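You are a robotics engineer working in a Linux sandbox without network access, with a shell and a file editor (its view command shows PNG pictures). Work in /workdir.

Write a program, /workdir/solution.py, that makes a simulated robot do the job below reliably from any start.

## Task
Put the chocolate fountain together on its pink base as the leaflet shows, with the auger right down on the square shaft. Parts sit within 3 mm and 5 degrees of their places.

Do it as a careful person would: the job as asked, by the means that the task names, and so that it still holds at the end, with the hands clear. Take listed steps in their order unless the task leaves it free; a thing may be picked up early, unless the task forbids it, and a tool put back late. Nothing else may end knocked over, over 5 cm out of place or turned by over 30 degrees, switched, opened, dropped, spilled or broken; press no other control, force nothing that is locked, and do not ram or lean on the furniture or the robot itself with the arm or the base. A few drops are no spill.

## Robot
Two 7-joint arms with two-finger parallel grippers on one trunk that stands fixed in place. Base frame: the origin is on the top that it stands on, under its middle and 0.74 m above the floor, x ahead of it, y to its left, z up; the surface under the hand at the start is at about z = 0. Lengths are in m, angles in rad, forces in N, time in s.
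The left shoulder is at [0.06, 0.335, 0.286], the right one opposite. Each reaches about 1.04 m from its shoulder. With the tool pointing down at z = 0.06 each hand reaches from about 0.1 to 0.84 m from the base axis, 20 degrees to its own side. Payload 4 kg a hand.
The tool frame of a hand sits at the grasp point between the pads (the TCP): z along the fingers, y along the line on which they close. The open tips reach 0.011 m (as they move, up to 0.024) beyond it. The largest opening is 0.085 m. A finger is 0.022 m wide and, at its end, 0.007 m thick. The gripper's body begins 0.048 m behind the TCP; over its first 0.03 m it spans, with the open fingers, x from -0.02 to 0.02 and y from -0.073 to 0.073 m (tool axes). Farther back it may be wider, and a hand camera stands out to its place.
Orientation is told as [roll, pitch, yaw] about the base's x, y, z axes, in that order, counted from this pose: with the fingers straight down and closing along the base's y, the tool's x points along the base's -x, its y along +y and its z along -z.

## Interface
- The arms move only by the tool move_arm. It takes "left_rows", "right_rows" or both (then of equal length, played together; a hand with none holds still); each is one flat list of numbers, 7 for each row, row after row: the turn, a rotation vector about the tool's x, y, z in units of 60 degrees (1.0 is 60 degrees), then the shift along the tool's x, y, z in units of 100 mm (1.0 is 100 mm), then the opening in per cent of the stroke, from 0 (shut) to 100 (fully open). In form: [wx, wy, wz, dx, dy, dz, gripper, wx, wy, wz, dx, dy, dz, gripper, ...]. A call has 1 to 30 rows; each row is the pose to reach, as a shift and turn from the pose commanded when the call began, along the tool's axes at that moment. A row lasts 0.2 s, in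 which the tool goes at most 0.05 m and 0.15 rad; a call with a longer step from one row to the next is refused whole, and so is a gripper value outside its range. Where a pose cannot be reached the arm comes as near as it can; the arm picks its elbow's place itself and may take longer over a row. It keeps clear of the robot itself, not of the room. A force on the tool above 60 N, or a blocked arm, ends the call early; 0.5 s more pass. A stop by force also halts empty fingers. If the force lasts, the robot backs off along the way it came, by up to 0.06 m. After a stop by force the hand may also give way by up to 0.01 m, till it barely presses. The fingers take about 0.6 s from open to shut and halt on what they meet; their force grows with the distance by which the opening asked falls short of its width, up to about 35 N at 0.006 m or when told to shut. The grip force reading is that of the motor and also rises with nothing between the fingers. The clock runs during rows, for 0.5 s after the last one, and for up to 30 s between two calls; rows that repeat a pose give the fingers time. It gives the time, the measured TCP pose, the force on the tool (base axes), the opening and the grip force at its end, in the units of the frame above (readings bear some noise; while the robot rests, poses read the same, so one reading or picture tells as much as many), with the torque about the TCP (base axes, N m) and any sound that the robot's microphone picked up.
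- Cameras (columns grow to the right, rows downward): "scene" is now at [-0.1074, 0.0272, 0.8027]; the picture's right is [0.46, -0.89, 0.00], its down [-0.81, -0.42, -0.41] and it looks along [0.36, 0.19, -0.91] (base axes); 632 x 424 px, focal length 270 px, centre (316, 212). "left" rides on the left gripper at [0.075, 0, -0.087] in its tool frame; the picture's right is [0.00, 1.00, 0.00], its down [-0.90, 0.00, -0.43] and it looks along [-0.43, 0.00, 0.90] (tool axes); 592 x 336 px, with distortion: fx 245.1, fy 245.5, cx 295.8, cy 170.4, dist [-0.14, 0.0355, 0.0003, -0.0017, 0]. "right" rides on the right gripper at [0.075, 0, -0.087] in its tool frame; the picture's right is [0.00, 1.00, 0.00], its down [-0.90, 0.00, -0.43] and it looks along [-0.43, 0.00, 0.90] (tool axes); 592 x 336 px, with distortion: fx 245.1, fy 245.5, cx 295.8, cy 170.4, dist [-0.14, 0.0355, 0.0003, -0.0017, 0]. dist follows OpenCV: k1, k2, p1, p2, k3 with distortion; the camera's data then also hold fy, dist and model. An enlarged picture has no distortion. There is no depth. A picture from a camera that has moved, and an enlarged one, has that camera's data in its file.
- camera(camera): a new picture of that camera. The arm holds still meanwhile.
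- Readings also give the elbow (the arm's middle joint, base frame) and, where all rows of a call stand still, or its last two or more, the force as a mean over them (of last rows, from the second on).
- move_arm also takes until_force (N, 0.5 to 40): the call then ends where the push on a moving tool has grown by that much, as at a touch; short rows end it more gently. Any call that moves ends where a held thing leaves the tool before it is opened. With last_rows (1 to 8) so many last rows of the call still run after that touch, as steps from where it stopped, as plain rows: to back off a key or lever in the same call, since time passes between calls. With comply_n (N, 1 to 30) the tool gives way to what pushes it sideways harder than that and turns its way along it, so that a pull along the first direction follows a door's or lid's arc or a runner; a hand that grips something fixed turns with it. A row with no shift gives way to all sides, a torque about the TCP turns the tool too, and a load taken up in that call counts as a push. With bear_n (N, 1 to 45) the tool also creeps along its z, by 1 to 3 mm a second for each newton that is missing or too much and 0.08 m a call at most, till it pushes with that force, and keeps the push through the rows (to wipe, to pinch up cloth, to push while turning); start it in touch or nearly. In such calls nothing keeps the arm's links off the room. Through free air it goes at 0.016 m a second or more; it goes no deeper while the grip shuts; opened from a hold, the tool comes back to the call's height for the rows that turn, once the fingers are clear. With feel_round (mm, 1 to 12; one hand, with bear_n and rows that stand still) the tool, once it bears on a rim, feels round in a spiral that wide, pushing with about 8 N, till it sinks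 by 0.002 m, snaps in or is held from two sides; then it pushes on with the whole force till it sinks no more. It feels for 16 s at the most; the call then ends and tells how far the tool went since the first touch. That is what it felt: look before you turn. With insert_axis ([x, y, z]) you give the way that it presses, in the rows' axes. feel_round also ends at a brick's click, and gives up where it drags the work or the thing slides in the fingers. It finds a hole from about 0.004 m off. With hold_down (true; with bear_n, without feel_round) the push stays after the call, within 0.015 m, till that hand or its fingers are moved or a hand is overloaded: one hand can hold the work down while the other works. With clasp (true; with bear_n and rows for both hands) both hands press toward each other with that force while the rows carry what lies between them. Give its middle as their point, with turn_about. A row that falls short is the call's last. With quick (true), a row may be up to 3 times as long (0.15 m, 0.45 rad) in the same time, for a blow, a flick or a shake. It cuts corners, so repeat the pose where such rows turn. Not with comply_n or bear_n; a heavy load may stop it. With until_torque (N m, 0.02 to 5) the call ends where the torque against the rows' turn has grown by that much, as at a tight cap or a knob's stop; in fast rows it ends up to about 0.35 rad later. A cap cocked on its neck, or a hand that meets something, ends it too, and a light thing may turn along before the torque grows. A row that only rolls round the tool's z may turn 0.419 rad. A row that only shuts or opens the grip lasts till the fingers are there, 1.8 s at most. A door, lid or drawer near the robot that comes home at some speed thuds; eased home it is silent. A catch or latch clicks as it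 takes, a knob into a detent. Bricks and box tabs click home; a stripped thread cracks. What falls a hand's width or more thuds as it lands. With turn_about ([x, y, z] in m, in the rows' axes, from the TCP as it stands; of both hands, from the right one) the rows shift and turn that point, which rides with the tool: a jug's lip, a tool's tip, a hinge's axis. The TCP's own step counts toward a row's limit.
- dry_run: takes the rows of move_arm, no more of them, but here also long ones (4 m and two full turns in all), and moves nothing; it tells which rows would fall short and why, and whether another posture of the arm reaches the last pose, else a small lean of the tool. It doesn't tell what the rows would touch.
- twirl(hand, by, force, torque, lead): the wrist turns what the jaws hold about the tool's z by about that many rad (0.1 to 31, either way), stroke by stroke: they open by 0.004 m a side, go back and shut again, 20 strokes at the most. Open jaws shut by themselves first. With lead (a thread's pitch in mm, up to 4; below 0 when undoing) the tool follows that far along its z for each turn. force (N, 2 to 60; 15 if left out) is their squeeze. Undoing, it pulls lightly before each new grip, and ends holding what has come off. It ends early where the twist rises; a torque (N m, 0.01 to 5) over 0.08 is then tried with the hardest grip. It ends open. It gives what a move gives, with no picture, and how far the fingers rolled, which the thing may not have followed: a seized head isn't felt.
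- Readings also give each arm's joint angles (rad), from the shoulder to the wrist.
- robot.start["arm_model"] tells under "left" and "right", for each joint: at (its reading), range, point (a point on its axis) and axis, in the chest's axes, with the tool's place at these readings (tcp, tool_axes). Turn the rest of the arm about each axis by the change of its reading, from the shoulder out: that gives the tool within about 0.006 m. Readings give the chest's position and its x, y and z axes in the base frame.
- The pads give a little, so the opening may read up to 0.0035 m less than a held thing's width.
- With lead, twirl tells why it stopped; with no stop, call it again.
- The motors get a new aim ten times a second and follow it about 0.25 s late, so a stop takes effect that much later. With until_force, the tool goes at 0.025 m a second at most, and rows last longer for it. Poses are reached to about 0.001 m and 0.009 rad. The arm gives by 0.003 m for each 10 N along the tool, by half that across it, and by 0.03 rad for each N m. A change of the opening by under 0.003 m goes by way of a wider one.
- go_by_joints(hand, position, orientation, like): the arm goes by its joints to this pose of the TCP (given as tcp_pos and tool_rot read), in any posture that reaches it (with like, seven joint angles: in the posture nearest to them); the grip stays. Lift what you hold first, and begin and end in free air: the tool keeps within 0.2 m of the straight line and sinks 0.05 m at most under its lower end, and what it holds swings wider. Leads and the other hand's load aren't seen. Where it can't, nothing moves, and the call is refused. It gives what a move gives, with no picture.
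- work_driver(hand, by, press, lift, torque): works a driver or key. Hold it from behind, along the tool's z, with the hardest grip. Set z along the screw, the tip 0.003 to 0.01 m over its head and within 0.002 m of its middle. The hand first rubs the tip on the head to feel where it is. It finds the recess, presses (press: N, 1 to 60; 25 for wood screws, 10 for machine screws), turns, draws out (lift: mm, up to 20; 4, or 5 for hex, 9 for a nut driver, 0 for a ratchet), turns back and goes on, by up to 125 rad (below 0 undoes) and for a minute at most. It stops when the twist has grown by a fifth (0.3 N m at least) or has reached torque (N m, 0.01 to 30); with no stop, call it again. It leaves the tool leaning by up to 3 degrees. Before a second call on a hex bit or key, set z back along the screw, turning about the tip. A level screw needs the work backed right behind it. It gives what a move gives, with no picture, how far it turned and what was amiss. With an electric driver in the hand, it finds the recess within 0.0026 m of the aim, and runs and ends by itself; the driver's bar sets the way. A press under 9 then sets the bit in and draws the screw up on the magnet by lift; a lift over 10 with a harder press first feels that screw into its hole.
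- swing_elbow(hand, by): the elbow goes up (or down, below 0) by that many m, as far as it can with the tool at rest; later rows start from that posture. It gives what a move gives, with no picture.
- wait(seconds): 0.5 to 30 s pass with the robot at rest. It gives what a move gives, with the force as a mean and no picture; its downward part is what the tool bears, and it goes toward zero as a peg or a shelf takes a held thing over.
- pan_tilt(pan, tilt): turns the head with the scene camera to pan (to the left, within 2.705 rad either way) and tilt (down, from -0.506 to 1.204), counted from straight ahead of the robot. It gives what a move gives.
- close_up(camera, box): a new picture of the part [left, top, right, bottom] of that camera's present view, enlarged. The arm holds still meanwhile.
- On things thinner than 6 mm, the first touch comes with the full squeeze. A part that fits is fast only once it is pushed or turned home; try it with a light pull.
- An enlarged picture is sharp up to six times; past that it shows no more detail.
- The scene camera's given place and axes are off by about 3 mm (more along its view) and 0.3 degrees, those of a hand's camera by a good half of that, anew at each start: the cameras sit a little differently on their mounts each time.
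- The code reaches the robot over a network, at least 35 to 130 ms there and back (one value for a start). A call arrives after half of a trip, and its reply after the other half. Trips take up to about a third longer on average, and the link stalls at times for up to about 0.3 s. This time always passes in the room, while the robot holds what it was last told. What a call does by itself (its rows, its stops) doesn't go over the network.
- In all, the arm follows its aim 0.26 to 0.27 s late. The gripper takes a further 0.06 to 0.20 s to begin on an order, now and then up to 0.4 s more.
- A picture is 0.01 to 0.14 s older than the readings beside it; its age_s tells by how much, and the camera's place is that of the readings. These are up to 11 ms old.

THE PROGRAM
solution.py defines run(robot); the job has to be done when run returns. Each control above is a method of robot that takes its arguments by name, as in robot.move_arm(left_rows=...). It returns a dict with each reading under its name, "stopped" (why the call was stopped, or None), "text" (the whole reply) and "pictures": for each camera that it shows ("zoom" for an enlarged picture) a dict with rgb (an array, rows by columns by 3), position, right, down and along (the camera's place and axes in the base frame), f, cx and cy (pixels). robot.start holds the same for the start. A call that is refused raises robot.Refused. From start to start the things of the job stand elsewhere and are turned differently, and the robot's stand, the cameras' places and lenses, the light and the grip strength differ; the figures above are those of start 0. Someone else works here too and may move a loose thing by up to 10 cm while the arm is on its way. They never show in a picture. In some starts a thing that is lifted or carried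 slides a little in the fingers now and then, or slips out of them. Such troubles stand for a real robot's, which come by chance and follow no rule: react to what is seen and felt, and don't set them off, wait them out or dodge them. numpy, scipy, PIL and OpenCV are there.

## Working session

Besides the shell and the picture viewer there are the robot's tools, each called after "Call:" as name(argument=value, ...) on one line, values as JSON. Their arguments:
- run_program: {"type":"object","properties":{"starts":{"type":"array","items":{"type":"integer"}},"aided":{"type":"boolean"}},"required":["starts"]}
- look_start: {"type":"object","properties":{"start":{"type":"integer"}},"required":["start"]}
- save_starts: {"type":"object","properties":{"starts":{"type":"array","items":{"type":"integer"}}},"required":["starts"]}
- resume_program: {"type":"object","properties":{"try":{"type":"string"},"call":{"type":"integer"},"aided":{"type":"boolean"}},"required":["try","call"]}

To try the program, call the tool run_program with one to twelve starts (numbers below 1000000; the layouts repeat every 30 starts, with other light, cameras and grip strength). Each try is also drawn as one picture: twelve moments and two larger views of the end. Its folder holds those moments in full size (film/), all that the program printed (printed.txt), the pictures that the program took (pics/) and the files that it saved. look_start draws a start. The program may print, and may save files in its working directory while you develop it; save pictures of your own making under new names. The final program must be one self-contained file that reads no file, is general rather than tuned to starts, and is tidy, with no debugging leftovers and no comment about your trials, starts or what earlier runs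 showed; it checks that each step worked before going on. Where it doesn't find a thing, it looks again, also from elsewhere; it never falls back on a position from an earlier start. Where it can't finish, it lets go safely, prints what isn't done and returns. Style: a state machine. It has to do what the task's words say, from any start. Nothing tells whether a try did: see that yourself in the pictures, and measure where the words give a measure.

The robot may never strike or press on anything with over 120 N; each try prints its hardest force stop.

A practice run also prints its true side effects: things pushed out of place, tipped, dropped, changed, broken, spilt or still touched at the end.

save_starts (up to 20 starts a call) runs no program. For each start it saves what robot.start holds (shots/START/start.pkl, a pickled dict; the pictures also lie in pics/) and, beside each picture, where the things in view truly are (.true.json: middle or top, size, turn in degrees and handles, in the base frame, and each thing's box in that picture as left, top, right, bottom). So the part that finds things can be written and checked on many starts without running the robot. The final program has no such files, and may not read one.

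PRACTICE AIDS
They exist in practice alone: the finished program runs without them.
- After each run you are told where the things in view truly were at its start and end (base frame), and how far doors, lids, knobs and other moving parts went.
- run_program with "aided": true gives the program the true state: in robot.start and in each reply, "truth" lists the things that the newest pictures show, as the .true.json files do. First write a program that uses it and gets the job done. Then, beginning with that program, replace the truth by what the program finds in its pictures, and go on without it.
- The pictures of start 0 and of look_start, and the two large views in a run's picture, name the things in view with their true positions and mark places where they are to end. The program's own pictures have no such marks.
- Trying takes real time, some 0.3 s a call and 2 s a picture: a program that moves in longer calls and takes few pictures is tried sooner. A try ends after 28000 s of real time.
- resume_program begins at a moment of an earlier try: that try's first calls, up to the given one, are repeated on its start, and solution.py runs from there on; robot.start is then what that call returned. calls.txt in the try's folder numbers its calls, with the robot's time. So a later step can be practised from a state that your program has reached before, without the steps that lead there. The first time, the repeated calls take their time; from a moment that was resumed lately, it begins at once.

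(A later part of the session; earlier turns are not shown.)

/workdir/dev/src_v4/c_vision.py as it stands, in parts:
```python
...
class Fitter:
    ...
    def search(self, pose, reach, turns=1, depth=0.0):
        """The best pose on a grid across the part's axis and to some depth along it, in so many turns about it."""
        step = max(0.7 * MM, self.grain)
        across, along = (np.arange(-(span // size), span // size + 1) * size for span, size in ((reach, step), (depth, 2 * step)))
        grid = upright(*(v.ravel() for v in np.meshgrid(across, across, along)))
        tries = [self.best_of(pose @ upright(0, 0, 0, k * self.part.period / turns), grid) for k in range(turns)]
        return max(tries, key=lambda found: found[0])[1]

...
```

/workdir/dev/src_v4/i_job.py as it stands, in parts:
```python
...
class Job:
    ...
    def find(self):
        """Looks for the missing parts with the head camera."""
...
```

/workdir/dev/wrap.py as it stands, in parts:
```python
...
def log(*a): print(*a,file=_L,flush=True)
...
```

```bash
cd /workdir; sed -n 215,402p runs/028_start15/log.txt | cut -c1-200
```

```text
   plan small tier  at18 slack30 left cost 3.02 tilt 9
#272 t707 cpu219 gauge small tier left
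   [68] standing left tower m0.65 c0.58 r0.00 dz-0.3 [252.59 211.84  59.7 ] y-143 l0.0 T[253, 213, 138] z60 y64 l0
#279 t726 cpu221 approach small tier left
   [69] standing left small tier m0.78 c1.00 r0.00 dz1.7 [ 289.28 -322.23    0.05] y-116 l0.0 T[290, -321, 15] z0 y-164 l0
   !! MOVED small tier [0.29, -0.321, 0.015] -> [0.374, -0.295, 0.015] 0
   [70] standing left small tier NONE m0.00 c1.00 r0.00 dz0.0 [ 288.97 -322.86    1.45] y-116 l0.0 T[374, -295, 15] z0 y-167 l0
#287 t739 cpu222 find small tier left
   [71] standing scene small tier m0.70 c1.00 r0.00 dz-1.4 [ 371.69 -297.32   -0.04] y127 l0.0 T[374, -295, 15] z0 y-167 l0
   scan scene left: [] []
#296 t744 cpu223 prepare small tier left
   plan small tier  at18 slack30 left cost 3.26 tilt 14
#297 t744 cpu226 gauge small tier left
   [72] standing left tower m0.64 c0.51 r0.00 dz-0.2 [252.16 211.99  59.69] y-143 l0.0 T[253, 213, 138] z60 y64 l0
#300 t754 cpu228 approach small tier left
   [73] standing left small tier m0.71 c1.00 r0.00 dz3.3 [ 372.49 -295.88    0.02] y127 l0.0 T[374, -295, 15] z0 y-167 l0
   [74] standing left small tier m0.67 c1.00 r0.00 dz2.4 [ 372.77 -295.99    0.07] y127 l0.0 T[374, -295, 15] z0 y-167 l0
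#308 t767 cpu229 take small tier left
   [75] standing scene basin m0.84 c0.48 r0.00 dz2.0 [251.43 211.91  56.51] y-130 l0.0 T[252, 213, 74] z56 y-40 l0
   #310 move_arm left t771 F[ 0.2 -0.7 -0.7] M[ 0.    0.03 -0.02] o43.0 [ 373.56 -296.6     0.18] y127 l0.0 
#310 t771 cpu231 bring small tier left
   nominal [249.34 211.73 248.96] y100 l0.2 mid [249.31 211.68 263.46] T[251, 212, 263] z249 y167 l0 o43.0
#312 t785 cpu232 align small tier left
   [76] held left small tier SLIDESEARCH m0.48 c0.98 r0.00 dz2.2 [249.17 211.09 249.01] y100 l0.2 T[251, 212, 263] z249 y167 l0
   [77] standing scene basin m0.87 c0.59 r0.00 dz1.8 [251.41 211.92  56.5 ] y-130 l0.0 T[252, 213, 74] z56 y-40 l0
   INJECT in insert small tier [252.87 212.59 247.73] y100 l0.3 0.0
#318 t792 cpu235 insert small tier left
   #319 move_arm left t793 F[-1.3 -0.2 -0.5] M[ 0.01  0.01 -0.01] o0.0 [251.87 211.79 247.63] y100 l0.3 
   #320 move_arm left t794 F[-0.3  0.9  0.5] M[-0.02  0.02  0.01] o0.0 [252.67 211.69 242.93] y100 l0.3 
   #321 move_arm left t799 F[ 0.8  0.1 -1. ] M[ 0.   -0.03 -0.01] o0.0 [252.37 211.19 216.93] y100 l0.3 
   #322 move_arm left t800 F[-0.1  0.7 -0.5] M[-0.05  0.02  0.02] o0.0 [252.47 211.99 217.23] y100 l0.3 
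   #323 move_arm left t801 F[-1.  -0.3  0.5] M[-0.03 -0.02  0.02] o0.0 [252.57 212.29 216.13] y100 l0.3 ["stopped in row 2 (left hand): TOUCH"]
#323 t801 cpu235 recover small tier left
#325 t805 cpu235 verify small tier left
   [78] standing left small tier m0.37 c0.58 r0.00 dz-1.5 [250.77 210.99 172.47] y100 l0.0 T[254, 213, 209] z172 y163 l27
#326 t805 cpu235 prepare small tier left
   plan crown  at12 slack30 left cost 3.04 tilt 22
#327 t805 cpu237 gauge crown left
   [79] standing left tower m0.44 c0.41 r0.00 dz2.6 [251.99 211.5   59.75] y-143 l0.0 T[253, 213, 138] z60 y64 l0
#328 t805 cpu239 approach crown left
   [80] standing left crown m0.96 c1.00 r0.00 dz3.1 [496.06 467.47   0.1 ] y16 l0.0 T[497, 468, 14] z0 y-58 l0
   [81] standing left crown m0.92 c1.00 r0.00 dz2.3 [496.11 467.62   0.15] y16 l0.0 T[497, 468, 14] z0 y-58 l0
#336 t823 cpu240 take crown left
   [82] standing scene basin m0.84 c0.58 r0.00 dz1.8 [251.42 211.92  56.51] y-130 l0.0 T[252, 213, 74] z56 y-40 l0
   #338 move_arm left t827 F[ 1.   0.2 -0.1] M[ 0.   -0.03  0.  ] o55.6 [495.28 467.58   0.56] y16 l0.0 
#338 t827 cpu242 bring crown left
   nominal [253.19 211.98 247.37] y-48 l0.3 mid [253.18 212.05 261.37] T[253, 212, 261] z247 y-122 l0 o55.6
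#340 t838 cpu243 align crown left
   [83] held left crown SLIDESEARCH m0.74 c0.99 r0.00 dz1.4 [252.21 211.28 247.41] y-48 l0.3 T[253, 212, 261] z247 y-122 l0
   [84] standing scene basin m0.85 c0.58 r0.00 dz1.8 [251.41 211.92  56.51] y-130 l0.0 T[252, 213, 74] z56 y-40 l0
#342 t838 cpu246 insert crown left
   #343 move_arm left t843 F[-0.7 -0.5 -0.1] M[0.01 0.   0.  ] o55.6 [251.95 211.61 244.07] y-48 l0.2 
   #344 move_arm left t848 F[-0.1  0.1 -0.3] M[0.02 0.   0.04] o55.6 [252.08 211.62 224.46] y-48 l0.3 ["stopped in row 20 (left hand): TOUCH"]
   #345 move_arm left t848 F[0.  0.  0.2] M[ 0.02  0.03 -0.03] o55.6 [251.72 211.67 228.06] y-48 l0.2 
   #346 move_arm left t850 F[-0.7  0.3  0.6] M[-0.01  0.01  0.01] o55.6 [252.48 211.72 224.36] y-48 l0.3 ["stopped in row 6 (left hand): TOUCH"]
   #347 move_arm left t851 F[ 0.  -0.9  0.6] M[-0.02 -0.02  0.01] o55.6 [252.12 210.87 228.36] y-48 l0.2 
   #348 move_arm left t852 F[-0.3 -1.  -1.4] M[-0.02  0.    0.03] o55.6 [252.8  211.85 228.07] y-48 l0.2 
   #349 move_arm left t853 F[ 0.2  0.  -0.9] M[ 0.01 -0.02 -0.01] o55.6 [254.35 212.   228.27] y-48 l0.2 
   #350 move_arm left t854 F[-0.6  0.2 -1.1] M[-0.01  0.01  0.  ] o55.6 [253.25 211.69 228.36] y-48 l0.3 
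   #351 move_arm left t855 F[-0.2  0.2  0.4] M[-0.02 -0.01  0.05] o55.6 [253.45 212.4  224.57] y-48 l0.2 ["stopped in row 7 (left hand): TOUCH"]
   #352 move_arm left t856 F[ 0.4  0.2 -1.2] M[0.   0.01 0.02] o55.6 [254.42 212.37 228.06] y-48 l0.2 
   #353 move_arm left t857 F[ 0.4 -0.7 -0.9] M[-0.03  0.    0.01] o55.6 [251.72 212.27 227.86] y-48 l0.2 
   #354 move_arm left t858 F[ 0.8 -0.2 -0.7] M[-0.01  0.01  0.03] o55.6 [252.8  213.35 227.67] y-48 l0.2 
   #355 move_arm left t859 F[ 0.6 -0.5  0.1] M[-0.01 -0.02  0.01] o55.6 [252.55 213.19 225.66] y-48 l0.3 ["stopped in row 5 (left hand): TOUCH"]
   #356 move_arm left t860 F[ 1.2 -0.3 -0.4] M[ 0.02  0.03 -0.02] o55.6 [252.25 213.39 229.96] y-48 l0.3 
   #357 move_arm left t861 F[ 0.2  0.6 -0.3] M[-0.02 -0.03 -0.02] o55.6 [251.25 212.19 229.76] y-48 l0.3 
   #358 move_arm left t862 F[-0.2  0.3 -1.1] M[-0.03 -0.02 -0.04] o55.6 [251.35 213.39 229.66] y-48 l0.3 
   #359 move_arm left t864 F[ 0.3 -0.3  0.9] M[-0.01 -0.02 -0.03] o55.6 [251.75 213.09 225.96] y-48 l0.3 ["stopped in row 6 (left hand): TOUCH"]
   #360 move_arm left t865 F[ 0.1 -1.1 -0.1] M[ 0.01 -0.02  0.01] o55.6 [251.35 212.89 229.46] y-48 l0.3 
   #361 move_arm left t865 F[-0.1  0.5 -0.3] M[-0.02  0.01  0.  ] o55.6 [250.15 213.19 230.26] y-48 l0.3 
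   #362 move_arm left t866 F[0.1 0.1 0.5] M[-0.03 -0.02 -0.01] o55.6 [250.35 210.69 229.76] y-48 l0.3 
   #363 move_arm left t867 F[-0.8 -0.7 -0.5] M[-0.01  0.    0.  ] o55.6 [250.35 210.59 229.76] y-48 l0.3 
   #364 move_arm left t869 F[-0.6 -0.4  0.4] M[0.   0.02 0.01] o55.6 [250.2  211.25 224.67] y-48 l0.2 ["stopped in row 7 (left hand): TOUCH"]
   #365 move_arm left t870 F[-0.1  0.9 -0.5] M[0.02 0.02 0.  ] o55.6 [250.02 211.27 227.96] y-48 l0.2 
   #366 move_arm left t871 F[-0.6 -0.5 -0.9] M[ 0.01 -0.02  0.02] o55.6 [250.93 210.08 227.68] y-48 l0.2 
   #367 move_arm left t872 F[-0.4 -0.1  0. ] M[-0.01  0.   -0.01] o55.6 [250.73 210.28 225.18] y-48 l0.2 ["stopped in row 5 (left hand): TOUCH"]
   #368 move_arm left t873 F[ 0.4  0.2 -0.2] M[-0.01 -0.03  0.01] o55.6 [250.85 210.29 229.16] y-48 l0.3 
   #369 move_arm left t874 F[0.3 0.2 0.1] M[-0.03 -0.01 -0.04] o55.6 [252.65 210.4  228.97] y-48 l0.2 
   #370 move_arm left t876 F[-0.1  0.6  1. ] M[0.04 0.05 0.02] o55.6 [252.55 210.7  225.67] y-48 l0.2 ["stopped in row 6 (left hand): TOUCH"]
   #371 move_arm left t877 F[ 0.4 -0.4 -0.8] M[-0.01  0.03  0.01] o55.6 [253.64 210.4  230.16] y-48 l0.3 
   #372 move_arm left t878 F[-0.2  0.7  0.6] M[ 0.02 -0.02 -0.02] o55.6 [253.3  211.85 229.87] y-48 l0.2 
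   #373 move_arm left t878 F[-0.7  0.2 -0.1] M[ 0.    0.01 -0.02] o55.6 [255.62 211.57 229.66] y-48 l0.2 
   #374 move_arm left t879 F[ 0.5 -0.3 -0.4] M[-0.04  0.   -0.02] o55.6 [255.52 211.57 229.76] y-48 l0.2 
   #375 move_arm left t881 F[-0.1 -0.1  0.7] M[ 0.03  0.04 -0.02] o55.6 [254.18 212.22 225.16] y-48 l0.3 ["stopped in row 6 (left hand): TOUCH"]
   #376 move_arm left t882 F[ 0.8  0.  -0.4] M[ 0.01  0.01 -0.02] o55.6 [254.72 211.87 229.96] y-48 l0.2 
   #377 move_arm left t883 F[ 0.6 -0.2 -0.6] M[ 0.01 -0.01 -0.01] o55.6 [254.4  213.15 229.97] y-48 l0.2 
   #378 move_arm left t885 F[-0.2  0.4 -0.7] M[ 0.01  0.01 -0.01] o55.6 [254.54 213.3  224.66] y-48 l0.3 ["stopped in row 7 (left hand): TOUCH"]
   #379 move_arm left t886 F[-0.5  0.4 -1. ] M[ 0.04  0.02 -0.04] o55.6 [254.34 213.1  228.86] y-48 l0.3 
   #380 move_arm left t886 F[ 0.  -1.  -0.9] M[0.06 0.01 0.02] o55.6 [253.44 214.3  228.96] y-48 l0.3 
   #381 move_arm left t888 F[-0.6  0.   0.1] M[ 0.   -0.01  0.04] o55.6 [254.34 213.7  224.26] y-48 l0.3 ["stopped in row 7 (left hand): TOUCH"]
   #382 move_arm left t889 F[ 0.1 -0.5 -0.2] M[-0.02 -0.02  0.02] o55.6 [253.14 214.7  228.36] y-48 l0.3 
   #383 move_arm left t890 F[ 0.1 -0.1  0.2] M[0.01 0.02 0.  ] o55.6 [252.11 213.98 228.16] y-48 l0.2 
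   #384 move_arm left t891 F[ 0.4 -0.6  0.4] M[-0.01 -0.03 -0.01] o55.6 [251.02 214.27 228.96] y-48 l0.2 
   #385 move_arm left t892 F[0.5 0.2 0.8] M[-0.03 -0.03  0.05] o55.6 [251.12 213.97 226.06] y-48 l0.2 ["stopped in row 5 (left hand): TOUCH"]
   #386 move_arm left t893 F[-0.2 -0.4 -1.5] M[-0.01 -0.01 -0.05] o55.6 [249.95 214.   230.47] y-48 l0.2 
   #387 move_arm left t894 F[-0.1  0.8 -1.2] M[0.01 0.02 0.04] o55.6 [250.04 212.7  230.36] y-48 l0.3 
   #388 move_arm left t896 F[ 0.4 -0.9  1.6] M[-0.02  0.    0.  ] o55.6 [250.84 213.   225.86] y-48 l0.3 ["stopped in row 7 (left hand): TOUCH"]
   #389 move_arm left t897 F[ 0.6  0.5 -0.1] M[ 0.04 -0.01  0.04] o55.6 [249.64 213.2  228.96] y-48 l0.3 
   #390 move_arm left t898 F[-0.4  0.8  0.7] M[ 0.02 -0.01 -0.03] o55.6 [249.44 211.11 228.86] y-48 l0.3 
   #391 move_arm left t900 F[-0.2  0.   0. ] M[-0.03  0.01 -0.03] o55.6 [249.64 211.2  224.46] y-48 l0.3 ["stopped in row 6 (left hand): TOUCH"]
   #392 move_arm left t900 F[0.  0.  0.5] M[-0.01 -0.01 -0.05] o55.6 [249.54 211.2  228.76] y-48 l0.3 
   #393 move_arm left t901 F[-0.3  0.5 -0.3] M[-0.02  0.01  0.01] o55.6 [249.74 209.8  229.46] y-48 l0.3 
   #394 move_arm left t903 F[0.8 0.1 0.7] M[-0.02 -0.05  0.05] o55.6 [248.94 210.7  224.76] y-48 l0.3 ["stopped in row 6 (left hand): TOUCH"]
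   #395 move_arm left t904 F[-0.1 -0.6 -0.6] M[-0.01  0.03  0.01] o55.6 [249.54 210.7  229.16] y-48 l0.3 
   #396 move_arm left t905 F[ 0.2  0.  -0.7] M[0.   0.01 0.  ] o55.6 [251.65 208.6  228.97] y-48 l0.2 
   #397 move_arm left t906 F[0.7 0.6 0.5] M[ 0.02 -0.01  0.01] o55.6 [251.62 208.23 226.16] y-48 l0.3 ["stopped in row 6 (left hand): TOUCH"]
   #398 move_arm left t908 F[ 0.1  1.  -0.8] M[-0.01  0.02 -0.01] o55.6 [251.54 208.3  230.16] y-48 l0.3 
   #399 move_arm left t908 F[-0.3  0.3  0. ] M[ 0.   -0.02 -0.02] o55.6 [252.6  208.05 229.77] y-48 l0.2 
   #400 move_arm left t910 F[0.9 0.1 0.3] M[0.01 0.   0.02] o55.6 [252.65 208.49 225.56] y-48 l0.3 ["stopped in row 7 (left hand): TOUCH"]
   #401 move_arm left t911 F[-0.2  0.2 -0.8] M[-0.02 -0.01 -0.03] o55.6 [252.55 208.29 229.36] y-48 l0.3 
   #402 move_arm left t912 F[ 1.  -0.4 -0.4] M[0.02 0.04 0.02] o55.6 [254.5  209.15 229.37] y-48 l0.2 
   #403 move_arm left t914 F[-0.1  0.   0.9] M[-0.01  0.06 -0.01] o55.6 [254.65 209.5  224.57] y-48 l0.2 ["stopped in row 7 (left hand): TOUCH"]
   #404 move_arm left t915 F[ 0.6  0.1 -0.2] M[0.01 0.02 0.01] o55.6 [254.62 209.48 228.96] y-48 l0.2 
#404 t915 cpu247 remove crown left
   [85] held left crown SLIDESEARCH m0.57 c0.99 r0.00 dz2.2 [253.91 208.48 265.51] y-48 l0.2 T[255, 209, 280] z263 y-121 l4
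   nominal [390.32 489.41  49.65] y-52 l0.2 mid [390.36 489.41  63.65] T[391, 490, 64] z47 y-126 l4 o55.6
#408 t924 cpu250 set_down crown left
   [86] held left crown SLIDESEARCH m0.53 c0.99 r0.00 dz2.2 [390.44 488.71  49.7 ] y-52 l0.2 T[391, 490, 64] z47 y-126 l4
   #410 move_arm left t927 F[ 0.1 -0.6 -0.7] M[-0.02 -0.03 -0.02] o55.6 [390.64 489.21  14.7 ] y-52 l0.2 
   #411 move_arm left t930 F[-0.3 -0.9 -0.7] M[0.02 0.01 0.02] o55.6 [389.94 489.01   0.8 ] y-52 l0.2 ["stopped in row 14 (left hand): TOUCH"]
   #412 move_arm left t932 F[-0.5  0.5 -0.8] M[ 0.02  0.02 -0.03] o85.2 [389.94 489.01   0.9 ] y-52 l0.2 
   #413 move_arm left t934 F[-0.9  0.4  0.2] M[0.01 0.02 0.02] o85.2 [418.   508.66  84.98] y-52 l0.1 
   [87] standing left crown m0.97 c1.00 r0.00 dz3.0 [390.48 489.49   0.06] y0 l0.0 T[391, 491, 14] z0 y-127 l0
#414 t934 cpu250 prepare crown left
   plan crown  at12 slack30 left cost 2.95 tilt 2
#415 t934 cpu253 gauge crown left
   [88] standing left tower NONE m0.49 c0.25 r0.00 dz0.0 [251.82 211.49  59.88] y-143 l0.0 T[253, 213, 138] z60 y64 l0
   [89] standing scene basin m0.84 c0.58 r0.00 dz1.8 [251.32 211.9   56.51] y-130 l0.0 T[252, 213, 74] z56 y-40 l0
#423 t952 cpu257 prepare crown left
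   plan crown  at12 slack30 left cost 2.79 tilt 0
#424 t952 cpu261 gauge crown left
   [90] standing left tower m0.68 c0.40 r0.00 dz0.4 [252.36 211.94  59.76] y-143 l0.0 T[253, 213, 138] z60 y64 l0
#427 t964 cpu263 approach crown left
   [91] standing left crown m0.74 c1.00 r0.00 dz2.9 [390.55 489.84   0.12] y0 l0.0 T[391, 491, 14] z0 y-127 l0
   [92] standing left crown m0.74 c1.00 r0.00 dz1.4 [390.54 489.43   0.16] y0 l0.0 T[391, 491, 14] z0 y-127 l0
#435 t978 cpu264 take crown left
   [93] standing scene basin m0.85 c0.58 r0.00 dz1.8 [251.41 211.93  56.51] y-130 l0.0 T[252, 213, 74] z56 y-40 l0
   #437 move_arm left t982 F[ 0.5 -0.7  0.1] M[0.   0.01 0.  ] o55.4 [390.14 489.52   0.56] y-0 l0.2 
#437 t982 cpu266 bring crown left
   nominal [253.95 211.38 249.46] y-52 l0.3 mid [253.88 211.41 263.46] T[254, 212, 263] z249 y-178 l0 o55.4
#439 t992 cpu268 align crown left
   [94] held left crown SLIDESEARCH m0.62 c1.00 r0.00 dz0.8 [253.1  210.59 249.48] y-52 l0.3 T[254, 212, 263] z249 y-178 l0
   [95] standing scene basin m0.85 c0.58 r0.00 dz1.8 [251.43 211.93  56.51] y-130 l0.0 T[252, 213, 74] z56 y-40 l0
#441 t992 cpu271 insert crown left
   #442 move_arm left t996 F[ 0.   0.1 -0.3] M[0.05 0.01 0.  ] o55.4 [251.9  211.69 250.38] y-52 l0.3 
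   #443 move_arm left t997 F[ 0.   1.1 -0.2] M[ 0.   -0.01  0.01] o55.4 [251.7  211.59 243.88] y-52 l0.3 
   #444 move_arm left t998 F[ 0.8 -0.1 -0.7] M[ 0.02  0.   -0.01] o55.4 [252.9  211.79 243.98] y-52 l0.3 
   #445 move_arm left t1003 F[0.2 0.5 1. ] M[ 0.02  0.05 -0.01] o55.4 [252.58 210.91 224.68] y-52 l0.3 ["stopped in row 20 (left hand): TOUCH"]
   #446 move_arm left t1004 F[-0.7 -0.5 -0.1] M[-0.02  0.01 -0.01] o55.4 [252.6  210.89 227.78] y-52 l0.3 
   #447 move_arm left t1004 F[0.2 0.  0. ] M[0.02 0.03 0.01] o55.4 [252.6  212.09 228.48] y-52 l0.3 
   #448 move_arm left t1006 F[-0.2  0.   0.9] M[-0.01 -0.01  0.01] o55.4 [252.9  211.89 224.48] y-52 l0.3 ["stopped in row 7 (left hand): TOUCH"]
   #449 move_arm left t1007 F[ 0.4 -0.2 -0.4] M[ 0.01  0.   -0.01] o55.4 [252.4  212.99 228.28] y-52 l0.3 
   #450 move_arm left t1008 F[ 0.3 -0.1  0.4] M[ 0.02 -0.01 -0.01] o55.4 [253.7  210.69 228.08] y-52 l0.3 
   #451 move_arm left t1009 F[-0.1 -0.1 -0.4] M[-0.02  0.01  0.01] o55.4 [253.9  212.19 227.98] y-52 l0.3 
   #452 move_arm left t1011 F[ 0.3  0.4 -0.8] M[0.01 0.02 0.03] o55.4 [253.6  212.19 224.38] y-52 l0.3 ["stopped in row 6 (left hand): TOUCH"]
   #453 move_arm left t1012 F[-0.7  0.   0.2] M[0.02 0.03 0.01] o55.4 [253.6  212.59 227.68] y-52 l0.3 
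   #454 move_arm left t1012 F[-0.1  0.  -1.1] M[ 0.   -0.03  0.04] o55.4 [253.7  213.39 227.58] y-52 l0.3 
   #455 move_arm left t1014 F[-0.3 -0.5  0.4] M[-0.03 -0.04  0.04] o55.4 [253.8  212.59 224.28] y-52 l0.3 ["stopped in row 6 (left hand): TOUCH"]
   #456 move_arm left t1015 F[-0.9 -0.1  0. ] M[-0.01 -0.04 -0.05] o55.4 [253.6  213.39 228.38] y-52 l0.3 
   #457 move_arm left t1016 F[-0.8 -0.3  0.2] M[ 0.03  0.05 -0.03] o55.4 [252.1  212.89 227.98] y-52 l0.3 
   #458 move_arm left t1018 F[ 0.2 -0.1 -0.5] M[-0.02 -0.03 -0.02] o55.4 [251.5  212.39 224.58] y-52 l0.3 ["stopped in row 6 (left hand): TOUCH"]
   #459 move_arm left t1019 F[-0.1  0.1  0.1] M[-0.01  0.01  0.02] o55.4 [251.1  213.19 228.58] y-52 l0.3 
   #460 move_arm left t1020 F[ 0.  -0.4 -1.8] M[ 0.02  0.03 -0.05] o55.4 [250.4  211.89 228.58] y-52 l0.3 
   #461 move_arm left t1021 F[-0.2 -0.7  0.9] M[ 0.02 -0.01  0.01] o55.4 [251.6  211.09 224.38] y-52 l0.3 ["stopped in row 6 (left hand): TOUCH"]
   #462 move_arm left t1022 F[-0.8  0.4  0.1] M[-0.02 -0.02 -0.02] o55.4 [251.5  212.79 228.08] y-52 l0.3 
   #463 move_arm left t1023 F[ 0.5  1.1 -0.6] M[-0.01 -0.01  0.02] o55.4 [251.5  209.99 228.68] y-52 l0.3 
   #464 move_arm left t1024 F[-0.1 -0.2 -0.7] M[ 0.04 -0.03 -0.03] o55.4 [251.5  211.19 228.68] y-52 l0.3 
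   #465 move_arm left t1026 F[0.2 0.4 1. ] M[0.06 0.03 0.01] o55.4 [251.48 210.41 224.18] y-52 l0.3 ["stopped in row 7 (left hand): TOUCH"]
   #466 move_arm left t1027 F[-0.1  0.5  0. ] M[0.   0.02 0.  ] o55.4 [251.2  210.69 227.58] y-52 l0.3 
   #467 move_arm left t1027 F[ 0.1  0.1 -0.9] M[0.02 0.01 0.06] o55.4 [253.7  211.79 227.58] y-52 l0.3 
   #468 move_arm left t1028 F[0.4 0.5 0.5] M[ 0.   -0.02  0.02] o55.4 [253.6  210.59 227.38] y-52 l0.3 
   #469 move_arm left t1030 F[-1.1 -0.2 -0.1] M[ 0.01  0.01 -0.02] o55.4 [252.63 211.06 224.28] y-52 l0.2 ["stopped in row 6 (left hand): TOUCH"]
   #470 move_arm left t1031 F[ 0.5  0.4 -0.2] M[-0.02 -0.02  0.04] o55.4 [252.93 209.86 228.68] y-52 l0.2 
   #471 move_arm left t1032 F[-0.3 -0.1 -0.3] M[-0.04  0.    0.01] o55.4 [254.43 211.46 228.38] y-52 l0.2 
   #472 move_arm left t1032 F[-0.8  0.  -0.8] M[0.   0.05 0.02] o55.4 [255.63 212.56 228.38] y-52 l0.2 
   #473 move_arm left t1033 F[ 0.1  0.8 -0.7] M[-0.01 -0.02  0.02] o55.4 [255.43 211.46 228.28] y-52 l0.2 
   !! MOVED small tier [0.253, 0.212, 0.208] -> [0.252, 0.213, 0.187] 0
   #474 move_arm left t1036 F[-0.4  0.6  0.9] M[ 0.01  0.   -0.01] o55.4 [256.13 211.36 214.98] y-52 l0.2 ["stopped in row 13 (left hand): TOUCH"]
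   #475 move_arm left t1037 F[-0.3 -0.3 -0.1] M[ 0.    0.01 -0.01] o55.4 [255.23 211.16 218.58] y-52 l0.2 
   #476 move_arm left t1038 F[ 0.1  0.  -0.4] M[ 0.01  0.04 -0.04] o55.4 [256.35 213.99 219.19] y-52 l0.2 
   #477 move_arm left t1039 F[-0.9  0.2 -0.3] M[ 0.   -0.01 -0.03] o55.4 [253.53 214.36 218.88] y-52 l0.2 
   #478 move_arm left t1040 F[ 0.2 -0.5 -0.1] M[ 0.01 -0.02 -0.02] o55.4 [254.83 213.16 218.98] y-52 l0.2 
   #479 move_arm left t1043 F[0.2 0.5 0. ] M[-0.01  0.01  0.02] o55.4 [254.23 213.26 206.08] y-52 l0.2 ["stopped in row 14 (left hand): TOUCH"]
#479 t1043 cpu271 release crown left
#481 t1046 cpu271 verify crown left
   [96] standing left crown m0.86 c1.00 r0.00 dz2.6 [252.54 212.37 205.06] y-52 l0.0 T[254, 213, 219] z205 y-177 l0
#482 t1046 cpu271 prepare crown left
   plan stabiliser  at18 slack30 left cost 2.41 tilt 0
```

```bash
cd /workdir; cat > dev/st1.py <<'E'
import glob,re,sys,collections
D=collections.defaultdict(list)
for r in sys.argv[1:]:
  for f in sorted(glob.glob(f'/workdir/runs/{r}_*/log.txt')):
    st=None
    for l in open(f):
        if l.startswith('#'): st=l.split()[3]
        m=re.match(r'\s+\[\d+\] (\w+) (\w+) ([a-z ]+?) (NONE |SLIDESEARCH )?m([\d.]+) c([\d.]+)',l)
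        if m and st in ('verify','gauge','approach','align','set_down') and m[2]!='scene': D[st,m[1],m[3]].append((float(m[5]),float(m[6])))
for k in sorted(D):
    v=sorted(D[k]); print(k,len(v),' '.join(f'{a:.2f}/{b:.1f}' for a,b in v[:5]),'... med',v[len(v)//2][0])
E
python dev/st1.py 026 027 028
```

```text
('align', 'held', 'auger') 25 0.32/1.0 0.41/0.9 0.42/1.0 0.43/1.0 0.44/0.9 ... med 0.51
('align', 'held', 'basin') 44 0.51/0.8 0.53/0.8 0.57/0.8 0.60/0.8 0.61/0.7 ... med 0.67
('align', 'held', 'crown') 19 0.55/1.0 0.62/1.0 0.66/1.0 0.66/1.0 0.66/1.0 ... med 0.72
('align', 'held', 'large tier') 20 0.61/1.0 0.69/0.8 0.75/0.9 0.77/0.9 0.78/0.8 ... med 0.81
('align', 'held', 'middle tier') 19 0.53/1.0 0.61/1.0 0.68/1.0 0.70/1.0 0.71/1.0 ... med 0.74
('align', 'held', 'small tier') 19 0.48/1.0 0.55/1.0 0.56/1.0 0.59/1.0 0.62/0.9 ... med 0.7
('align', 'held', 'stabiliser') 18 0.59/0.7 0.61/0.7 0.63/0.7 0.64/0.8 0.65/0.7 ... med 0.67
('align', 'held', 'tower') 22 0.43/0.9 0.45/0.9 0.45/1.0 0.48/0.9 0.48/0.9 ... med 0.54
('approach', 'lying', 'auger') 10 0.38/1.0 0.44/1.0 0.55/1.0 0.59/1.0 0.60/1.0 ... med 0.63
('approach', 'lying', 'tower') 18 0.48/0.9 0.54/1.0 0.54/1.0 0.56/1.0 0.57/1.0 ... med 0.66
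('approach', 'standing', 'auger') 68 0.49/1.0 0.58/1.0 0.59/1.0 0.59/1.0 0.59/1.0 ... med 0.73
('approach', 'standing', 'basin') 94 0.04/0.9 0.04/0.9 0.61/0.9 0.65/1.0 0.66/0.9 ... med 0.82
('approach', 'standing', 'crown') 44 0.74/1.0 0.74/1.0 0.80/1.0 0.82/1.0 0.82/1.0 ... med 0.87
('approach', 'standing', 'large tier') 44 0.42/1.0 0.53/1.0 0.60/1.0 0.61/1.0 0.62/1.0 ... med 0.73
('approach', 'standing', 'middle tier') 44 0.64/1.0 0.69/1.0 0.72/1.0 0.74/1.0 0.74/1.0 ... med 0.81
('approach', 'standing', 'small tier') 46 0.00/1.0 0.67/1.0 0.67/1.0 0.69/1.0 0.69/1.0 ... med 0.78
('approach', 'standing', 'stabiliser') 42 0.79/1.0 0.80/1.0 0.80/1.0 0.80/1.0 0.81/1.0 ... med 0.85
('approach', 'standing', 'tower') 62 0.45/1.0 0.53/1.0 0.53/1.0 0.54/1.0 0.55/1.0 ... med 0.7
('gauge', 'standing', 'base') 63 0.03/1.0 0.04/1.0 0.05/1.0 0.06/1.0 0.06/1.0 ... med 0.81
('gauge', 'standing', 'basin') 66 0.13/0.9 0.62/1.0 0.65/0.9 0.68/0.9 0.69/0.9 ... med 0.79
('gauge', 'standing', 'crown') 21 0.77/1.0 0.81/1.0 0.83/1.0 0.83/1.0 0.84/1.0 ... med 0.86
('gauge', 'standing', 'tower') 90 0.44/0.4 0.44/0.6 0.47/0.6 0.49/0.2 0.51/0.6 ... med 0.7
('set_down', 'held', 'auger') 6 0.36/1.0 0.42/0.9 0.43/1.0 0.46/0.9 0.57/1.0 ... med 0.46
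('set_down', 'held', 'basin') 20 0.45/0.8 0.59/0.8 0.62/0.8 0.62/0.8 0.63/0.8 ... med 0.67
('set_down', 'held', 'crown') 1 0.53/1.0 ... med 0.53
('set_down', 'held', 'tower') 6 0.42/1.0 0.52/0.9 0.53/0.9 0.53/1.0 0.54/0.7 ... med 0.53
('set_down', 'standing', 'auger') 6 0.55/1.0 0.55/1.0 0.58/1.0 0.65/1.0 0.67/1.0 ... med 0.65
('set_down', 'standing', 'basin') 19 0.67/1.0 0.68/1.0 0.71/1.0 0.80/1.0 0.80/1.0 ... med 0.87
('set_down', 'standing', 'crown') 1 0.97/1.0 ... med 0.97
('set_down', 'standing', 'tower') 6 0.42/1.0 0.48/1.0 0.49/1.0 0.50/1.0 0.53/0.7 ... med 0.5
('verify', 'standing', 'auger') 24 0.30/1.0 0.31/1.0 0.62/1.0 0.66/1.0 0.67/1.0 ... med 0.75
('verify', 'standing', 'basin') 23 0.61/1.0 0.62/1.0 0.67/1.0 0.71/1.0 0.71/1.0 ... med 0.77
('verify', 'standing', 'crown') 18 0.75/1.0 0.81/1.0 0.83/1.0 0.84/1.0 0.84/1.0 ... med 0.86
('verify', 'standing', 'large tier') 20 0.38/0.6 0.38/0.7 0.41/0.7 0.46/0.7 0.49/0.7 ... med 0.54
('verify', 'standing', 'middle tier') 19 0.38/0.5 0.41/0.5 0.45/0.6 0.45/0.7 0.46/0.6 ... med 0.57
('verify', 'standing', 'small tier') 19 0.37/0.6 0.47/0.5 0.51/0.5 0.51/0.6 0.51/0.6 ... med 0.56
('verify', 'standing', 'stabiliser') 18 0.70/0.9 0.70/1.0 0.72/1.0 0.75/0.9 0.75/1.0 ... med 0.77
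('verify', 'standing', 'tower') 22 0.55/1.0 0.59/1.0 0.60/1.0 0.62/1.0 0.64/0.9 ... med 0.68
```

```bash
cd /workdir; grep -n -E "^#|INJECT|REAL|held|standing left (basin|auger|base)|standing right (basin|auger|base)|MOVED" runs/028_start19/log.txt | sed -n 1,60p | cut -c1-200; sed -n '/insert auger/,/remove auger/p' runs/028_start19/log.txt | head -24 | cut -c1-220
```

```text
1:#0 t0 cpu0 survey basin None
2:#8 t21 cpu2 find basin None
14:#24 t21 cpu30 search basin None
19:#34 t69 cpu33 prepare basin None
20:#34 t69 cpu33 calibrate basin None
21:   [12] standing left base m0.80 c1.00 r0.48 dz-0.3 [296.71  10.52   0.08] y-9 l0.0 T[300, 10, 42] z0 y-96 l0
22:   [13] standing left base m0.92 c0.92 r0.31 dz-0.4 [300.13  10.93   0.07] y-8 l0.0 T[300, 10, 42] z0 y-96 l0
23:   [14] standing left base m0.94 c1.00 r0.34 dz-0.7 [298.11  11.99   0.07] y-10 l0.0 T[300, 10, 42] z0 y-96 l0
24:   [15] standing left base m0.77 c0.88 r0.62 dz-0.1 [298.84   9.31   0.08] y-95 l0.0 T[300, 10, 42] z0 y-96 l0
26:#43 t101 cpu39 prepare basin None
27:#43 t101 cpu39 calibrate basin None
28:   [16] standing right base m0.81 c1.00 r0.38 dz-0.7 [298.05   8.78  -0.02] y-11 l0.0 T[300, 10, 42] z0 y-96 l0
29:   [17] standing right base m0.92 c1.00 r0.38 dz-2.1 [299.11  12.39  -0.04] y-6 l0.0 T[300, 10, 42] z0 y-96 l0
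30:   [18] standing right base m0.76 c1.00 r0.46 dz-1.2 [296.98  11.55  -0.03] y-9 l0.0 T[300, 10, 42] z0 y-96 l0
31:   [19] standing right base m0.82 c1.00 r0.52 dz-2.1 [301.    10.67  -0.05] y-7 l0.0 T[300, 10, 42] z0 y-96 l0
33:#54 t147 cpu45 prepare basin None
35:#55 t147 cpu49 gauge basin right
36:   [20] standing right base m0.83 c1.00 r0.49 dz-0.3 [298.88  10.58  -0.01] y-8 l0.0 T[300, 10, 42] z0 y-96 l0
37:#56 t147 cpu50 approach basin right
38:   [21] standing right basin m0.74 c1.00 r0.33 dz0.8 [299.3  193.19   0.08] y-3 l0.0 T[300, 193, 18] z0 y-95 l0
39:   [22] standing right basin m0.71 c0.94 r0.38 dz0.7 [299.3  192.88   0.1 ] y-3 l0.0 T[300, 193, 18] z0 y-95 l0
40:#63 t166 cpu53 take basin right
43:#65 t170 cpu55 bring basin right
45:#66 t177 cpu56 align basin right
46:   [24] held right basin SLIDESEARCH m0.63 c0.78 r0.41 dz0.1 [297.75  10.98  97.91] y-13 l0.4 T[299, 10, 115] z97 y-103 l0
48:#68 t177 cpu60 insert basin right
57:#76 t195 cpu60 release basin right
58:#78 t199 cpu60 verify basin right
59:   [25] standing right basin m0.71 c0.97 r0.39 dz0.6 [299.19   9.94  56.41] y-12 l0.0 T[300, 9, 74] z56 y-103 l0
60:#79 t199 cpu62 prepare basin right
62:#80 t199 cpu66 gauge auger right
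63:   [26] standing right basin m0.70 c0.97 r0.40 dz0.6 [299.25   9.96  56.43] y-12 l0.0 T[300, 9, 74] z56 y-103 l0
64:#81 t199 cpu68 approach auger right
65:   [27] standing right auger m0.70 c1.00 r0.75 dz-0.2 [262.49 466.39  -0.08] y173 l0.0 T[263, 467, 83] z0 y-88 l0
66:   [28] standing right auger m0.87 c1.00 r0.88 dz0.5 [262.3  467.36  -0.07] y-155 l0.0 T[263, 467, 83] z0 y-88 l0
67:#88 t222 cpu72 take auger right
70:#90 t226 cpu74 bring auger right
72:#92 t240 cpu75 align auger right
73:   [30] held right auger m0.49 c0.90 r0.53 dz-0.1 [299.25  12.99 146.78] y-88 l0.3 T[300, 11, 221] z138 y-89 l0
75:#94 t240 cpu79 insert auger right
240:#258 t445 cpu80 remove auger right
241:   [32] held right auger m0.57 c0.93 r0.63 dz-0.7 [301.17   7.44 114.44] y-93 l0.9 T[300, 6, 189] z105 y-94 l3
243:#263 t459 cpu85 set_down auger right
244:   [33] held right auger m0.42 c0.88 r0.46 dz-0.1 [ 549.84 -270.12   50.23] y-114 l0.1 T[550, -270, 125] z41 y-113 l2
249:   [34] standing right auger m0.67 c1.00 r0.65 dz1.8 [ 549.17 -266.13    0.04] y-121 l0.0 T[550, -266, 83] z0 y-112 l0
250:#269 t469 cpu88 prepare auger right
252:#270 t469 cpu93 gauge auger right
253:   [35] standing right basin m0.92 c0.98 r0.55 dz0.6 [299.38   9.84  56.44] y-13 l0.0 T[300, 9, 74] z56 y-103 l0
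254:#273 t481 cpu95 approach auger right
255:   [36] standing right auger m0.62 c1.00 r0.67 dz0.4 [ 550.59 -265.57    0.05] y-152 l0.0 T[550, -266, 83] z0 y-112 l0
256:   [37] standing right auger m0.63 c1.00 r0.65 dz0.3 [ 550.3  -265.72    0.05] y-120 l0.0 T[550, -266, 83] z0 y-112 l0
257:#281 t499 cpu98 take auger right
260:#283 t503 cpu100 bring auger right
261:   #284 !! REAL DROP auger bring [ 532.13 -248.    149.96] y-117 l0.3
262:#284 t508 cpu102 recover auger right
263:#286 t512 cpu102 review auger right
265:#291 t517 cpu104 find auger right
276:#312 t562 cpu163 prepare auger right
278:#313 t562 cpu168 gauge auger right
279:   [51] standing right basin m0.91 c0.95 r0.70 dz0.7 [299.49   9.9   56.45] y-14 l0.0 T[300, 9, 74] z56 y-103 l0
#94 t240 cpu79 insert auger right
   #95 move_arm right t244 F[0.  0.1 0.7] M[-0.02  0.   -0.01] o25.9 [299.2    9.84 147.46] y-88 l0.2 
   #96 move_arm right t249 F[ 0.6  0.8 -0.2] M[0.02 0.01 0.02] o25.9 [298.79   8.92 118.26] y-88 l0.2 
   #97 move_arm right t250 F[ 0.8  0.2 -0.4] M[-0.05 -0.01  0.02] o25.9 [298.98  10.54 119.06] y-88 l0.2 
   #98 move_arm right t256 F[0.5 1.4 0.3] M[-0.01  0.   -0.02] o25.9 [299.4    9.94  91.16] y-88 l0.2 
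   #99 move_arm right t259 F[-0.4  1.   0.6] M[ 0.06 -0.01  0.02] o25.9 [299.34  11.27  77.98] y-88 l0.3 ["stopped in row 13 (right hand): TOUCH"]
   #100 move_arm right t260 F[-0.6  0.   0.4] M[-0.03  0.05 -0.11] o25.9 [299.48  11.51  77.98] y-86 l0.3 ['stopped in row 4 (right hand): the torque grew by the amount asked; the commanded pose is now the measured one']
   #101 move_arm right t261 F[ 0.  -0.5  1.3] M[ 0.   -0.07 -0.02] o25.9 [299.39  11.77  78.12] y-92 l0.5 
   #102 move_arm right t262 F[ 0.4  1.9 -0.5] M[ 0.17 -0.02 -0.03] o25.9 [299.51  11.08  78.38] y-92 l0.8 
   #103 move_arm right t263 F[-0.3  1.8 -1. ] M[ 0.18 -0.02  0.01] o25.9 [299.72  10.01  78.28] y-92 l0.8 
   #104 move_arm right t265 F[-0.8  1.3 -0.5] M[ 0.15  0.02 -0.02] o25.9 [300.02   9.71  78.18] y-92 l0.8 ["stopped in row 4 (right hand): TOUCH"]
   #105 move_arm right t266 F[ 0.7  0.5 -0.7] M[0.07 0.   0.02] o25.9 [299.72   9.05  81.62] y-93 l0.5 
   #106 move_arm right t266 F[0.  0.5 0.4] M[ 0.01 -0.02 -0.01] o25.9 [299.97   9.62  82.28] y-92 l0.3 
   #107 move_arm right t267 F[1.2 0.3 0.2] M[-0.03 -0.08  0.02] o25.9 [299.9    9.4   82.28] y-93 l0.3 
   #108 move_arm right t268 F[ 2.5 -1.1 -1.3] M[-0.13 -0.33 -0.04] o25.9 [299.06  10.33  82.15] y-92 l0.4 
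   #109 move_arm right t270 F[0.9 0.4 1.4] M[ 0.   -0.15  0.02] o25.9 [298.99   9.81  77.98] y-92 l0.3 ["stopped in row 7 (right hand): TOUCH"]
   #110 move_arm right t272 F[ 0.5 -0.3  0.9] M[-0.03 -0.04 -0.09] o25.9 [298.94  10.58  78.08] y-86 l0.3 ['stopped in row 5 (right hand): the torque grew by the amount asked; the commanded pose is now the measured one']
   #111 move_arm right t273 F[ 0.5 -0.9  0.7] M[ 0.03  0.05 -0.04] o25.9 [299.07  11.18  78.02] y-93 l0.5 
   #112 move_arm right t274 F[ 0.6  1.1 -0.7] M[ 0.21 -0.02  0.  ] o25.9 [299.07  10.31  78.03] y-93 l0.6 
   #113 move_arm right t275 F[ 0.   0.  -0.5] M[-0.01  0.    0.02] o25.9 [299.14  10.07  78.06] y-93 l0.7 ["stopped in row 4 (right hand): TOUCH"]
   #114 move_arm right t276 F[-0.9  1.1 -1.1] M[ 0.13  0.   -0.01] o25.9 [298.91   9.9   82.4 ] y-93 l0.4 
   #115 move_arm right t277 F[-0.7  1.2 -0.5] M[0.08 0.22 0.  ] o25.9 [299.49   9.7   82.5 ] y-93 l0.6 
   #116 move_arm right t278 F[-2.7  0.2  1. ] M[0.02 0.29 0.03] o25.9 [299.71   9.54  82.09] y-93 l0.8 
   #117 move_arm right t279 F[-3.8  1.3  0.6] M[0.08 0.34 0.03] o25.9 [300.16   9.08  82.11] y-93 l0.9 
```

```bash
cd /workdir; grep -h -A3 "REAL DROP" runs/02*/log.txt | grep -E "REAL" | cut -c1-150; echo; for f in runs/02[6-8]*/log.txt; do python - "$f" <<'E'
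import sys,re
L=open(sys.argv[1]).read().split('\n')
for i,l in enumerate(L):
    if 'REAL DROP' in l or 'INJECT' in l:
        name=re.search(r'(?:DROP|INJECT)(?: in insert)? (\w+)',l)[1]
        z=re.search(r'\[([^\]]*)\]',l)[1].split()[2]
        t=next((x for x in L[i+1:] if re.search(r'(standing|rummage|lying) (\w+ )?'+name,x) and ' T[' in x),'')
        print(sys.argv[1][5:16],'REAL' if 'REAL' in l else 'ins ' if 'insert' in l else 'inj ',name,'z',z,'->',t[t.find(' T['):])
E
done
```

```text
   #184 !! REAL DROP tower bring [372.48 428.07  35.28] y-2 l0.4
   #470 !! REAL DROP basin set_down [350.77  29.83  16.09] y2 l0.0
   #319 !! REAL DROP basin remove [291.84  75.04 165.54] y-10 l5.3
   #537 !! REAL DROP tower bring [226.98 283.99  34.32] y143 l0.4
   #699 !! REAL DROP small tier bring [ 343.09 -221.96   84.54] y-155 l0.2
   #754 !! REAL DROP crown bring [356.27 188.05  59.65] y119 l0.1
   #215 !! REAL DROP middle tier bring [379.21 275.07 129.84] y156 l0.1
   #273 !! REAL DROP small tier bring [503.13 537.05  34.49] y45 l0.3
   #284 !! REAL DROP auger bring [ 532.13 -248.    149.96] y-117 l0.3
   #303 !! REAL DROP tower bring [303.62 307.52  34.9 ] y-5 l0.3
   #518 !! REAL DROP stabiliser bring [ 205.39 -113.93  125.48] y-77 l0.2

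027_start0/ inj  tower z 154.95 ->  T[415, 285, 26] z-9 y-71 l90
027_start1/ inj  auger z 100. ->  T[342, 410, 83] z0 y-118 l0
027_start1/ REAL tower z 35.28 ->  T[404, 508, 78] z0 y1 l0
027_start10 inj  basin z 98. ->  T[243, 93, 18] z0 y-90 l0
027_start11 inj  middle z 232.71 ->  T[418, 88, 16] z0 y52 l0
027_start12 inj  tower z 35. ->  T[420, 375, 26] z-8 y-8 l90
027_start2/ inj  tower z 249.4 ->  T[311, 112, 26] z-4 y-126 l90
027_start3/ inj  crown z 35. ->  T[386, 222, 14] z0 y-71 l0
027_start4/ inj  large z 249.4 ->  T[255, -136, 18] z0 y-84 l0
027_start5/ REAL basin z 16.09 ->  T[349, 31, 18] z0 y-178 l0
027_start6/ inj  tower z 70.59 ->  T[309, 259, 26] z-8 y82 l90
027_start7/ REAL basin z 165.54 ->  T[389, 149, 18] z0 y-11 l0
027_start9/ REAL tower z 34.32 ->  T[220, 339, 78] z0 y49 l0
027_start9/ inj  small z 134.07 ->  T[344, -221, 15] z0 y2 l0
027_start9/ REAL small z 84.54 ->  T[343, -221, 15] z0 y11 l0
027_start9/ REAL crown z 59.65 ->  T[383, 197, 14] z0 y142 l0
028_start13 ins  basin z 95.71 ->  T[192, 38, 74] z56 y-103 l0
028_start13 inj  auger z 35. ->  T[256, 287, 83] z0 y-81 l0
028_start13 ins  large z 245.36 ->  T[193, 39, 118] z100 y-54 l0
028_start14 inj  auger z 100. ->  T[228, 188, 83] z0 y-149 l0
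028_start14 ins  middle z 246.25 ->  T[153, 118, 154] z138 y75 l0
028_start15 inj  tower z 249.4 ->  T[345, 379, 26] z-1 y151 l90
028_start15 ins  small z 247.73 ->  T[254, 213, 209] z172 y163 l27
028_start16 inj  auger z 35. ->  T[433, -243, 83] z0 y125 l0
028_start16 REAL middle z 129.84 ->  T[375, 301, 16] z0 y-165 l0
028_start16 REAL small z 34.49 ->  T[477, 549, 15] z0 y6 l0
028_start16 inj  crown z 249.4 ->  T[221, -191, 24] z-6 y42 l77
028_start17 inj  tower z 60. ->  T[289, 180, 26] z-4 y101 l90
028_start17 inj  large z 249.4 ->  T[247, -111, 18] z0 y115 l180
028_start18 inj  auger z 100. ->  T[289, 61, 13] z-5 y28 l90
028_start18 inj  stabiliser z 249.4 ->  T[302, 419, 17] z0 y-108 l0
028_start19 REAL auger z 149.96 ->  T[549, -266, 83] z0 y-124 l0
028_start19 ins  tower z 152.89 ->  T[300, 9, 138] z60 y121 l0
028_start19 inj  middle z 249.4 ->  T[336, -30, 110] z44 y73 l69
028_start35 inj  auger z 100. ->  T[261, -55, 13] z-4 y-154 l90
028_start36 inj  auger z 100. ->  T[237, 118, 95] z56 y12 l75
028_start37 inj  auger z 100. ->  T[240, 30, 91] z66 y-18 l85
028_start37 REAL tower z 34.9 ->  T[268, 341, 78] z0 y124 l0
028_start37 inj  stabiliser z 116.4 ->  T[154, -92, 17] z0 y156 l0
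028_start37 REAL stabiliser z 125.48 ->  T[154, -92, 17] z0 y148 l0
028_start38 ins  auger z 101.66 ->  T[263, 202, 152] z69 y90 l0
028_start38 ins  small z 219.39 ->  T[278, 212, 187] z172 y-71 l0
028_start38 ins  stabiliser z 244.12 ->  T[277, 211, 235] z218 y175 l0
```

```bash
cd /workdir; sed -n 1,26p runs/028_start36/log.txt | cut -c1-200; echo ...; tail -32 runs/028_start36/log.txt | cut -c1-160 | head -14; grep -h -E "standing (scene|left|right)" runs/02[6-8]*/log.txt | wc -l
```

```text
#0 t0 cpu0 survey basin None
#8 t20 cpu2 find basin None
   [0] standing scene basin m0.82 c1.00 r0.58 dz1.9 [362.96 377.24   0.06] y8 l0.0 T[360, 377, 18] z0 y-172 l0
   [1] standing scene small tier m0.65 c1.00 r0.00 dz1.4 [ 348.83 -217.63    0.04] y166 l0.0 T[348, -217, 15] z0 y97 l0
   [2] standing scene middle tier m0.79 c1.00 r0.00 dz-1.1 [  82.66 -165.48   -0.02] y-114 l0.0 T[81, -166, 16] z0 y-148 l0
   [3] standing scene stabiliser m0.64 c1.00 r0.77 dz2.8 [ 245.94 -325.52    0.07] y-13 l0.0 T[246, -326, 17] z0 y107 l0
   [4] standing scene large tier m0.78 c1.00 r0.00 dz3.0 [275.59 -45.11   0.07] y30 l0.0 T[274, -45, 18] z0 y-104 l0
   [5] standing scene base m0.75 c1.00 r0.41 dz0.1 [278.64 144.55   0.  ] y25 l0.0 T[276, 144, 42] z0 y-156 l0
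   [6] standing scene tower m0.60 c1.00 r0.18 dz-1.7 [400.59 545.34  -0.07] y-41 l0.0 T[396, 545, 78] z0 y94 l0
   [7] standing scene auger m0.58 c1.00 r0.61 dz-0.0 [227.6  453.86  -0.  ] y-86 l0.0 T[224, 454, 83] z0 y-72 l0
   [8] standing scene crown m0.43 c0.47 r0.00 dz0.0 [273.93 -43.75   0.  ] y-115 l0.0 
   scan scene left: [] []
#23 t20 cpu30 prepare basin None
#23 t20 cpu30 calibrate basin None
   [9] standing left base m0.73 c1.00 r0.46 dz-2.0 [278.24 148.53  -0.05] y111 l0.0 T[276, 144, 42] z0 y-156 l0
   [10] standing left base m0.75 c1.00 r0.45 dz-1.7 [275.7  142.47  -0.03] y109 l0.0 T[276, 144, 42] z0 y-156 l0
   [11] standing left base m0.70 c1.00 r0.47 dz-1.4 [273.36 146.24  -0.03] y113 l0.0 T[276, 144, 42] z0 y-156 l0
   [12] standing left base m0.92 c1.00 r0.29 dz-2.3 [279.96 144.81  -0.04] y113 l0.0 T[276, 144, 42] z0 y-156 l0
   cal left 4 [ 2.36 -1.34 -2.93  2.25 -1.38  4.02] [276.64 145.61   0.  ] y111 l0.0 misfit 0.20
#32 t83 cpu37 prepare basin None
#32 t83 cpu37 calibrate basin None
   [13] standing right base m0.78 c1.00 r0.23 dz-0.7 [277.34 143.82  -0.02] y-163 l0.0 T[276, 144, 42] z0 y-156 l0
   [14] standing right base m0.88 c0.97 r0.35 dz-0.3 [275.79 146.65  -0.01] y117 l0.0 T[276, 144, 42] z0 y-156 l0
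   [15] standing right base m0.78 c1.00 r0.24 dz-0.5 [275.18 144.3   -0.01] y119 l0.0 T[276, 144, 42] z0 y-156 l0
   [16] standing right base m0.90 c1.00 r0.36 dz-1.2 [278.19 145.69  -0.02] y117 l0.0 T[276, 144, 42] z0 y-156 l0
   cal right 4 [-1.47 -1.5  -1.34 -1.59  3.18 -1.14] [276.63 145.05   0.  ] y-163 l0.0 misfit 0.18
...
   #187 move_arm left t510 F[ 0.6 -0.3 -1.3] M[ 0.01 -0.01 -0.02] o35.5 [278.16 145.61 242.19] y102 l0.2 
   #188 move_arm left t510 F[ 0.1  0.1 -2.1] M[ 0.02  0.   -0.02] o35.5 [276.96 145.51 242.79] y102 l0.2 
   #189 move_arm left t516 F[ 0.2 -0.6 -1.7] M[ 0.01 -0.03  0.02] o35.5 [276.66 145.53 210.39] y102 l0.1 
   #190 move_arm left t522 F[ 0.2 -0.5 -2.4] M[-0.01  0.01 -0.03] o35.5 [276.16 145.33 178.89] y102 l0.1 
   #191 move_arm left t523 F[ 0.4  0.7 -1.6] M[ 0.04 -0.01 -0.01] o35.5 [277.26 146.43 178.39] y102 l0.1 
   #192 move_arm left t529 F[ 0.5  0.  -1.8] M[ 0.03 -0.01  0.03] o35.5 [277.46 145.93 146.29] y102 l0.1 
   #193 move_arm left t535 F[-0.4 -0.1 -1.1] M[0.02 0.   0.02] o35.5 [277.66 145.61 114.69] y102 l0.2 
   #194 move_arm left t541 F[ 1.1  0.7 -0.7] M[-0.03  0.    0.02] o35.5 [276.96 145.43  82.69] y102 l0.1 
   #195 move_arm left t546 F[-0.1  1.   0.5] M[ 0.02 -0.04 -0.02] o35.5 [277.66 145.51  60.19] y102 l0.2 ["stopped in row 22 (left hand): TOUCH"]
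#195 t546 cpu236 release tower left
#197 t550 cpu236 verify tower left
   [64] standing left tower m0.77 c0.98 r0.34 dz0.7 [276.61 146.08  59.72] y128 l0.0 T[276, 145, 138] z60 y18 l0
#198 t550 cpu238 prepare tower left
#199 t550 cpu239 prepare large tier left
2277
```

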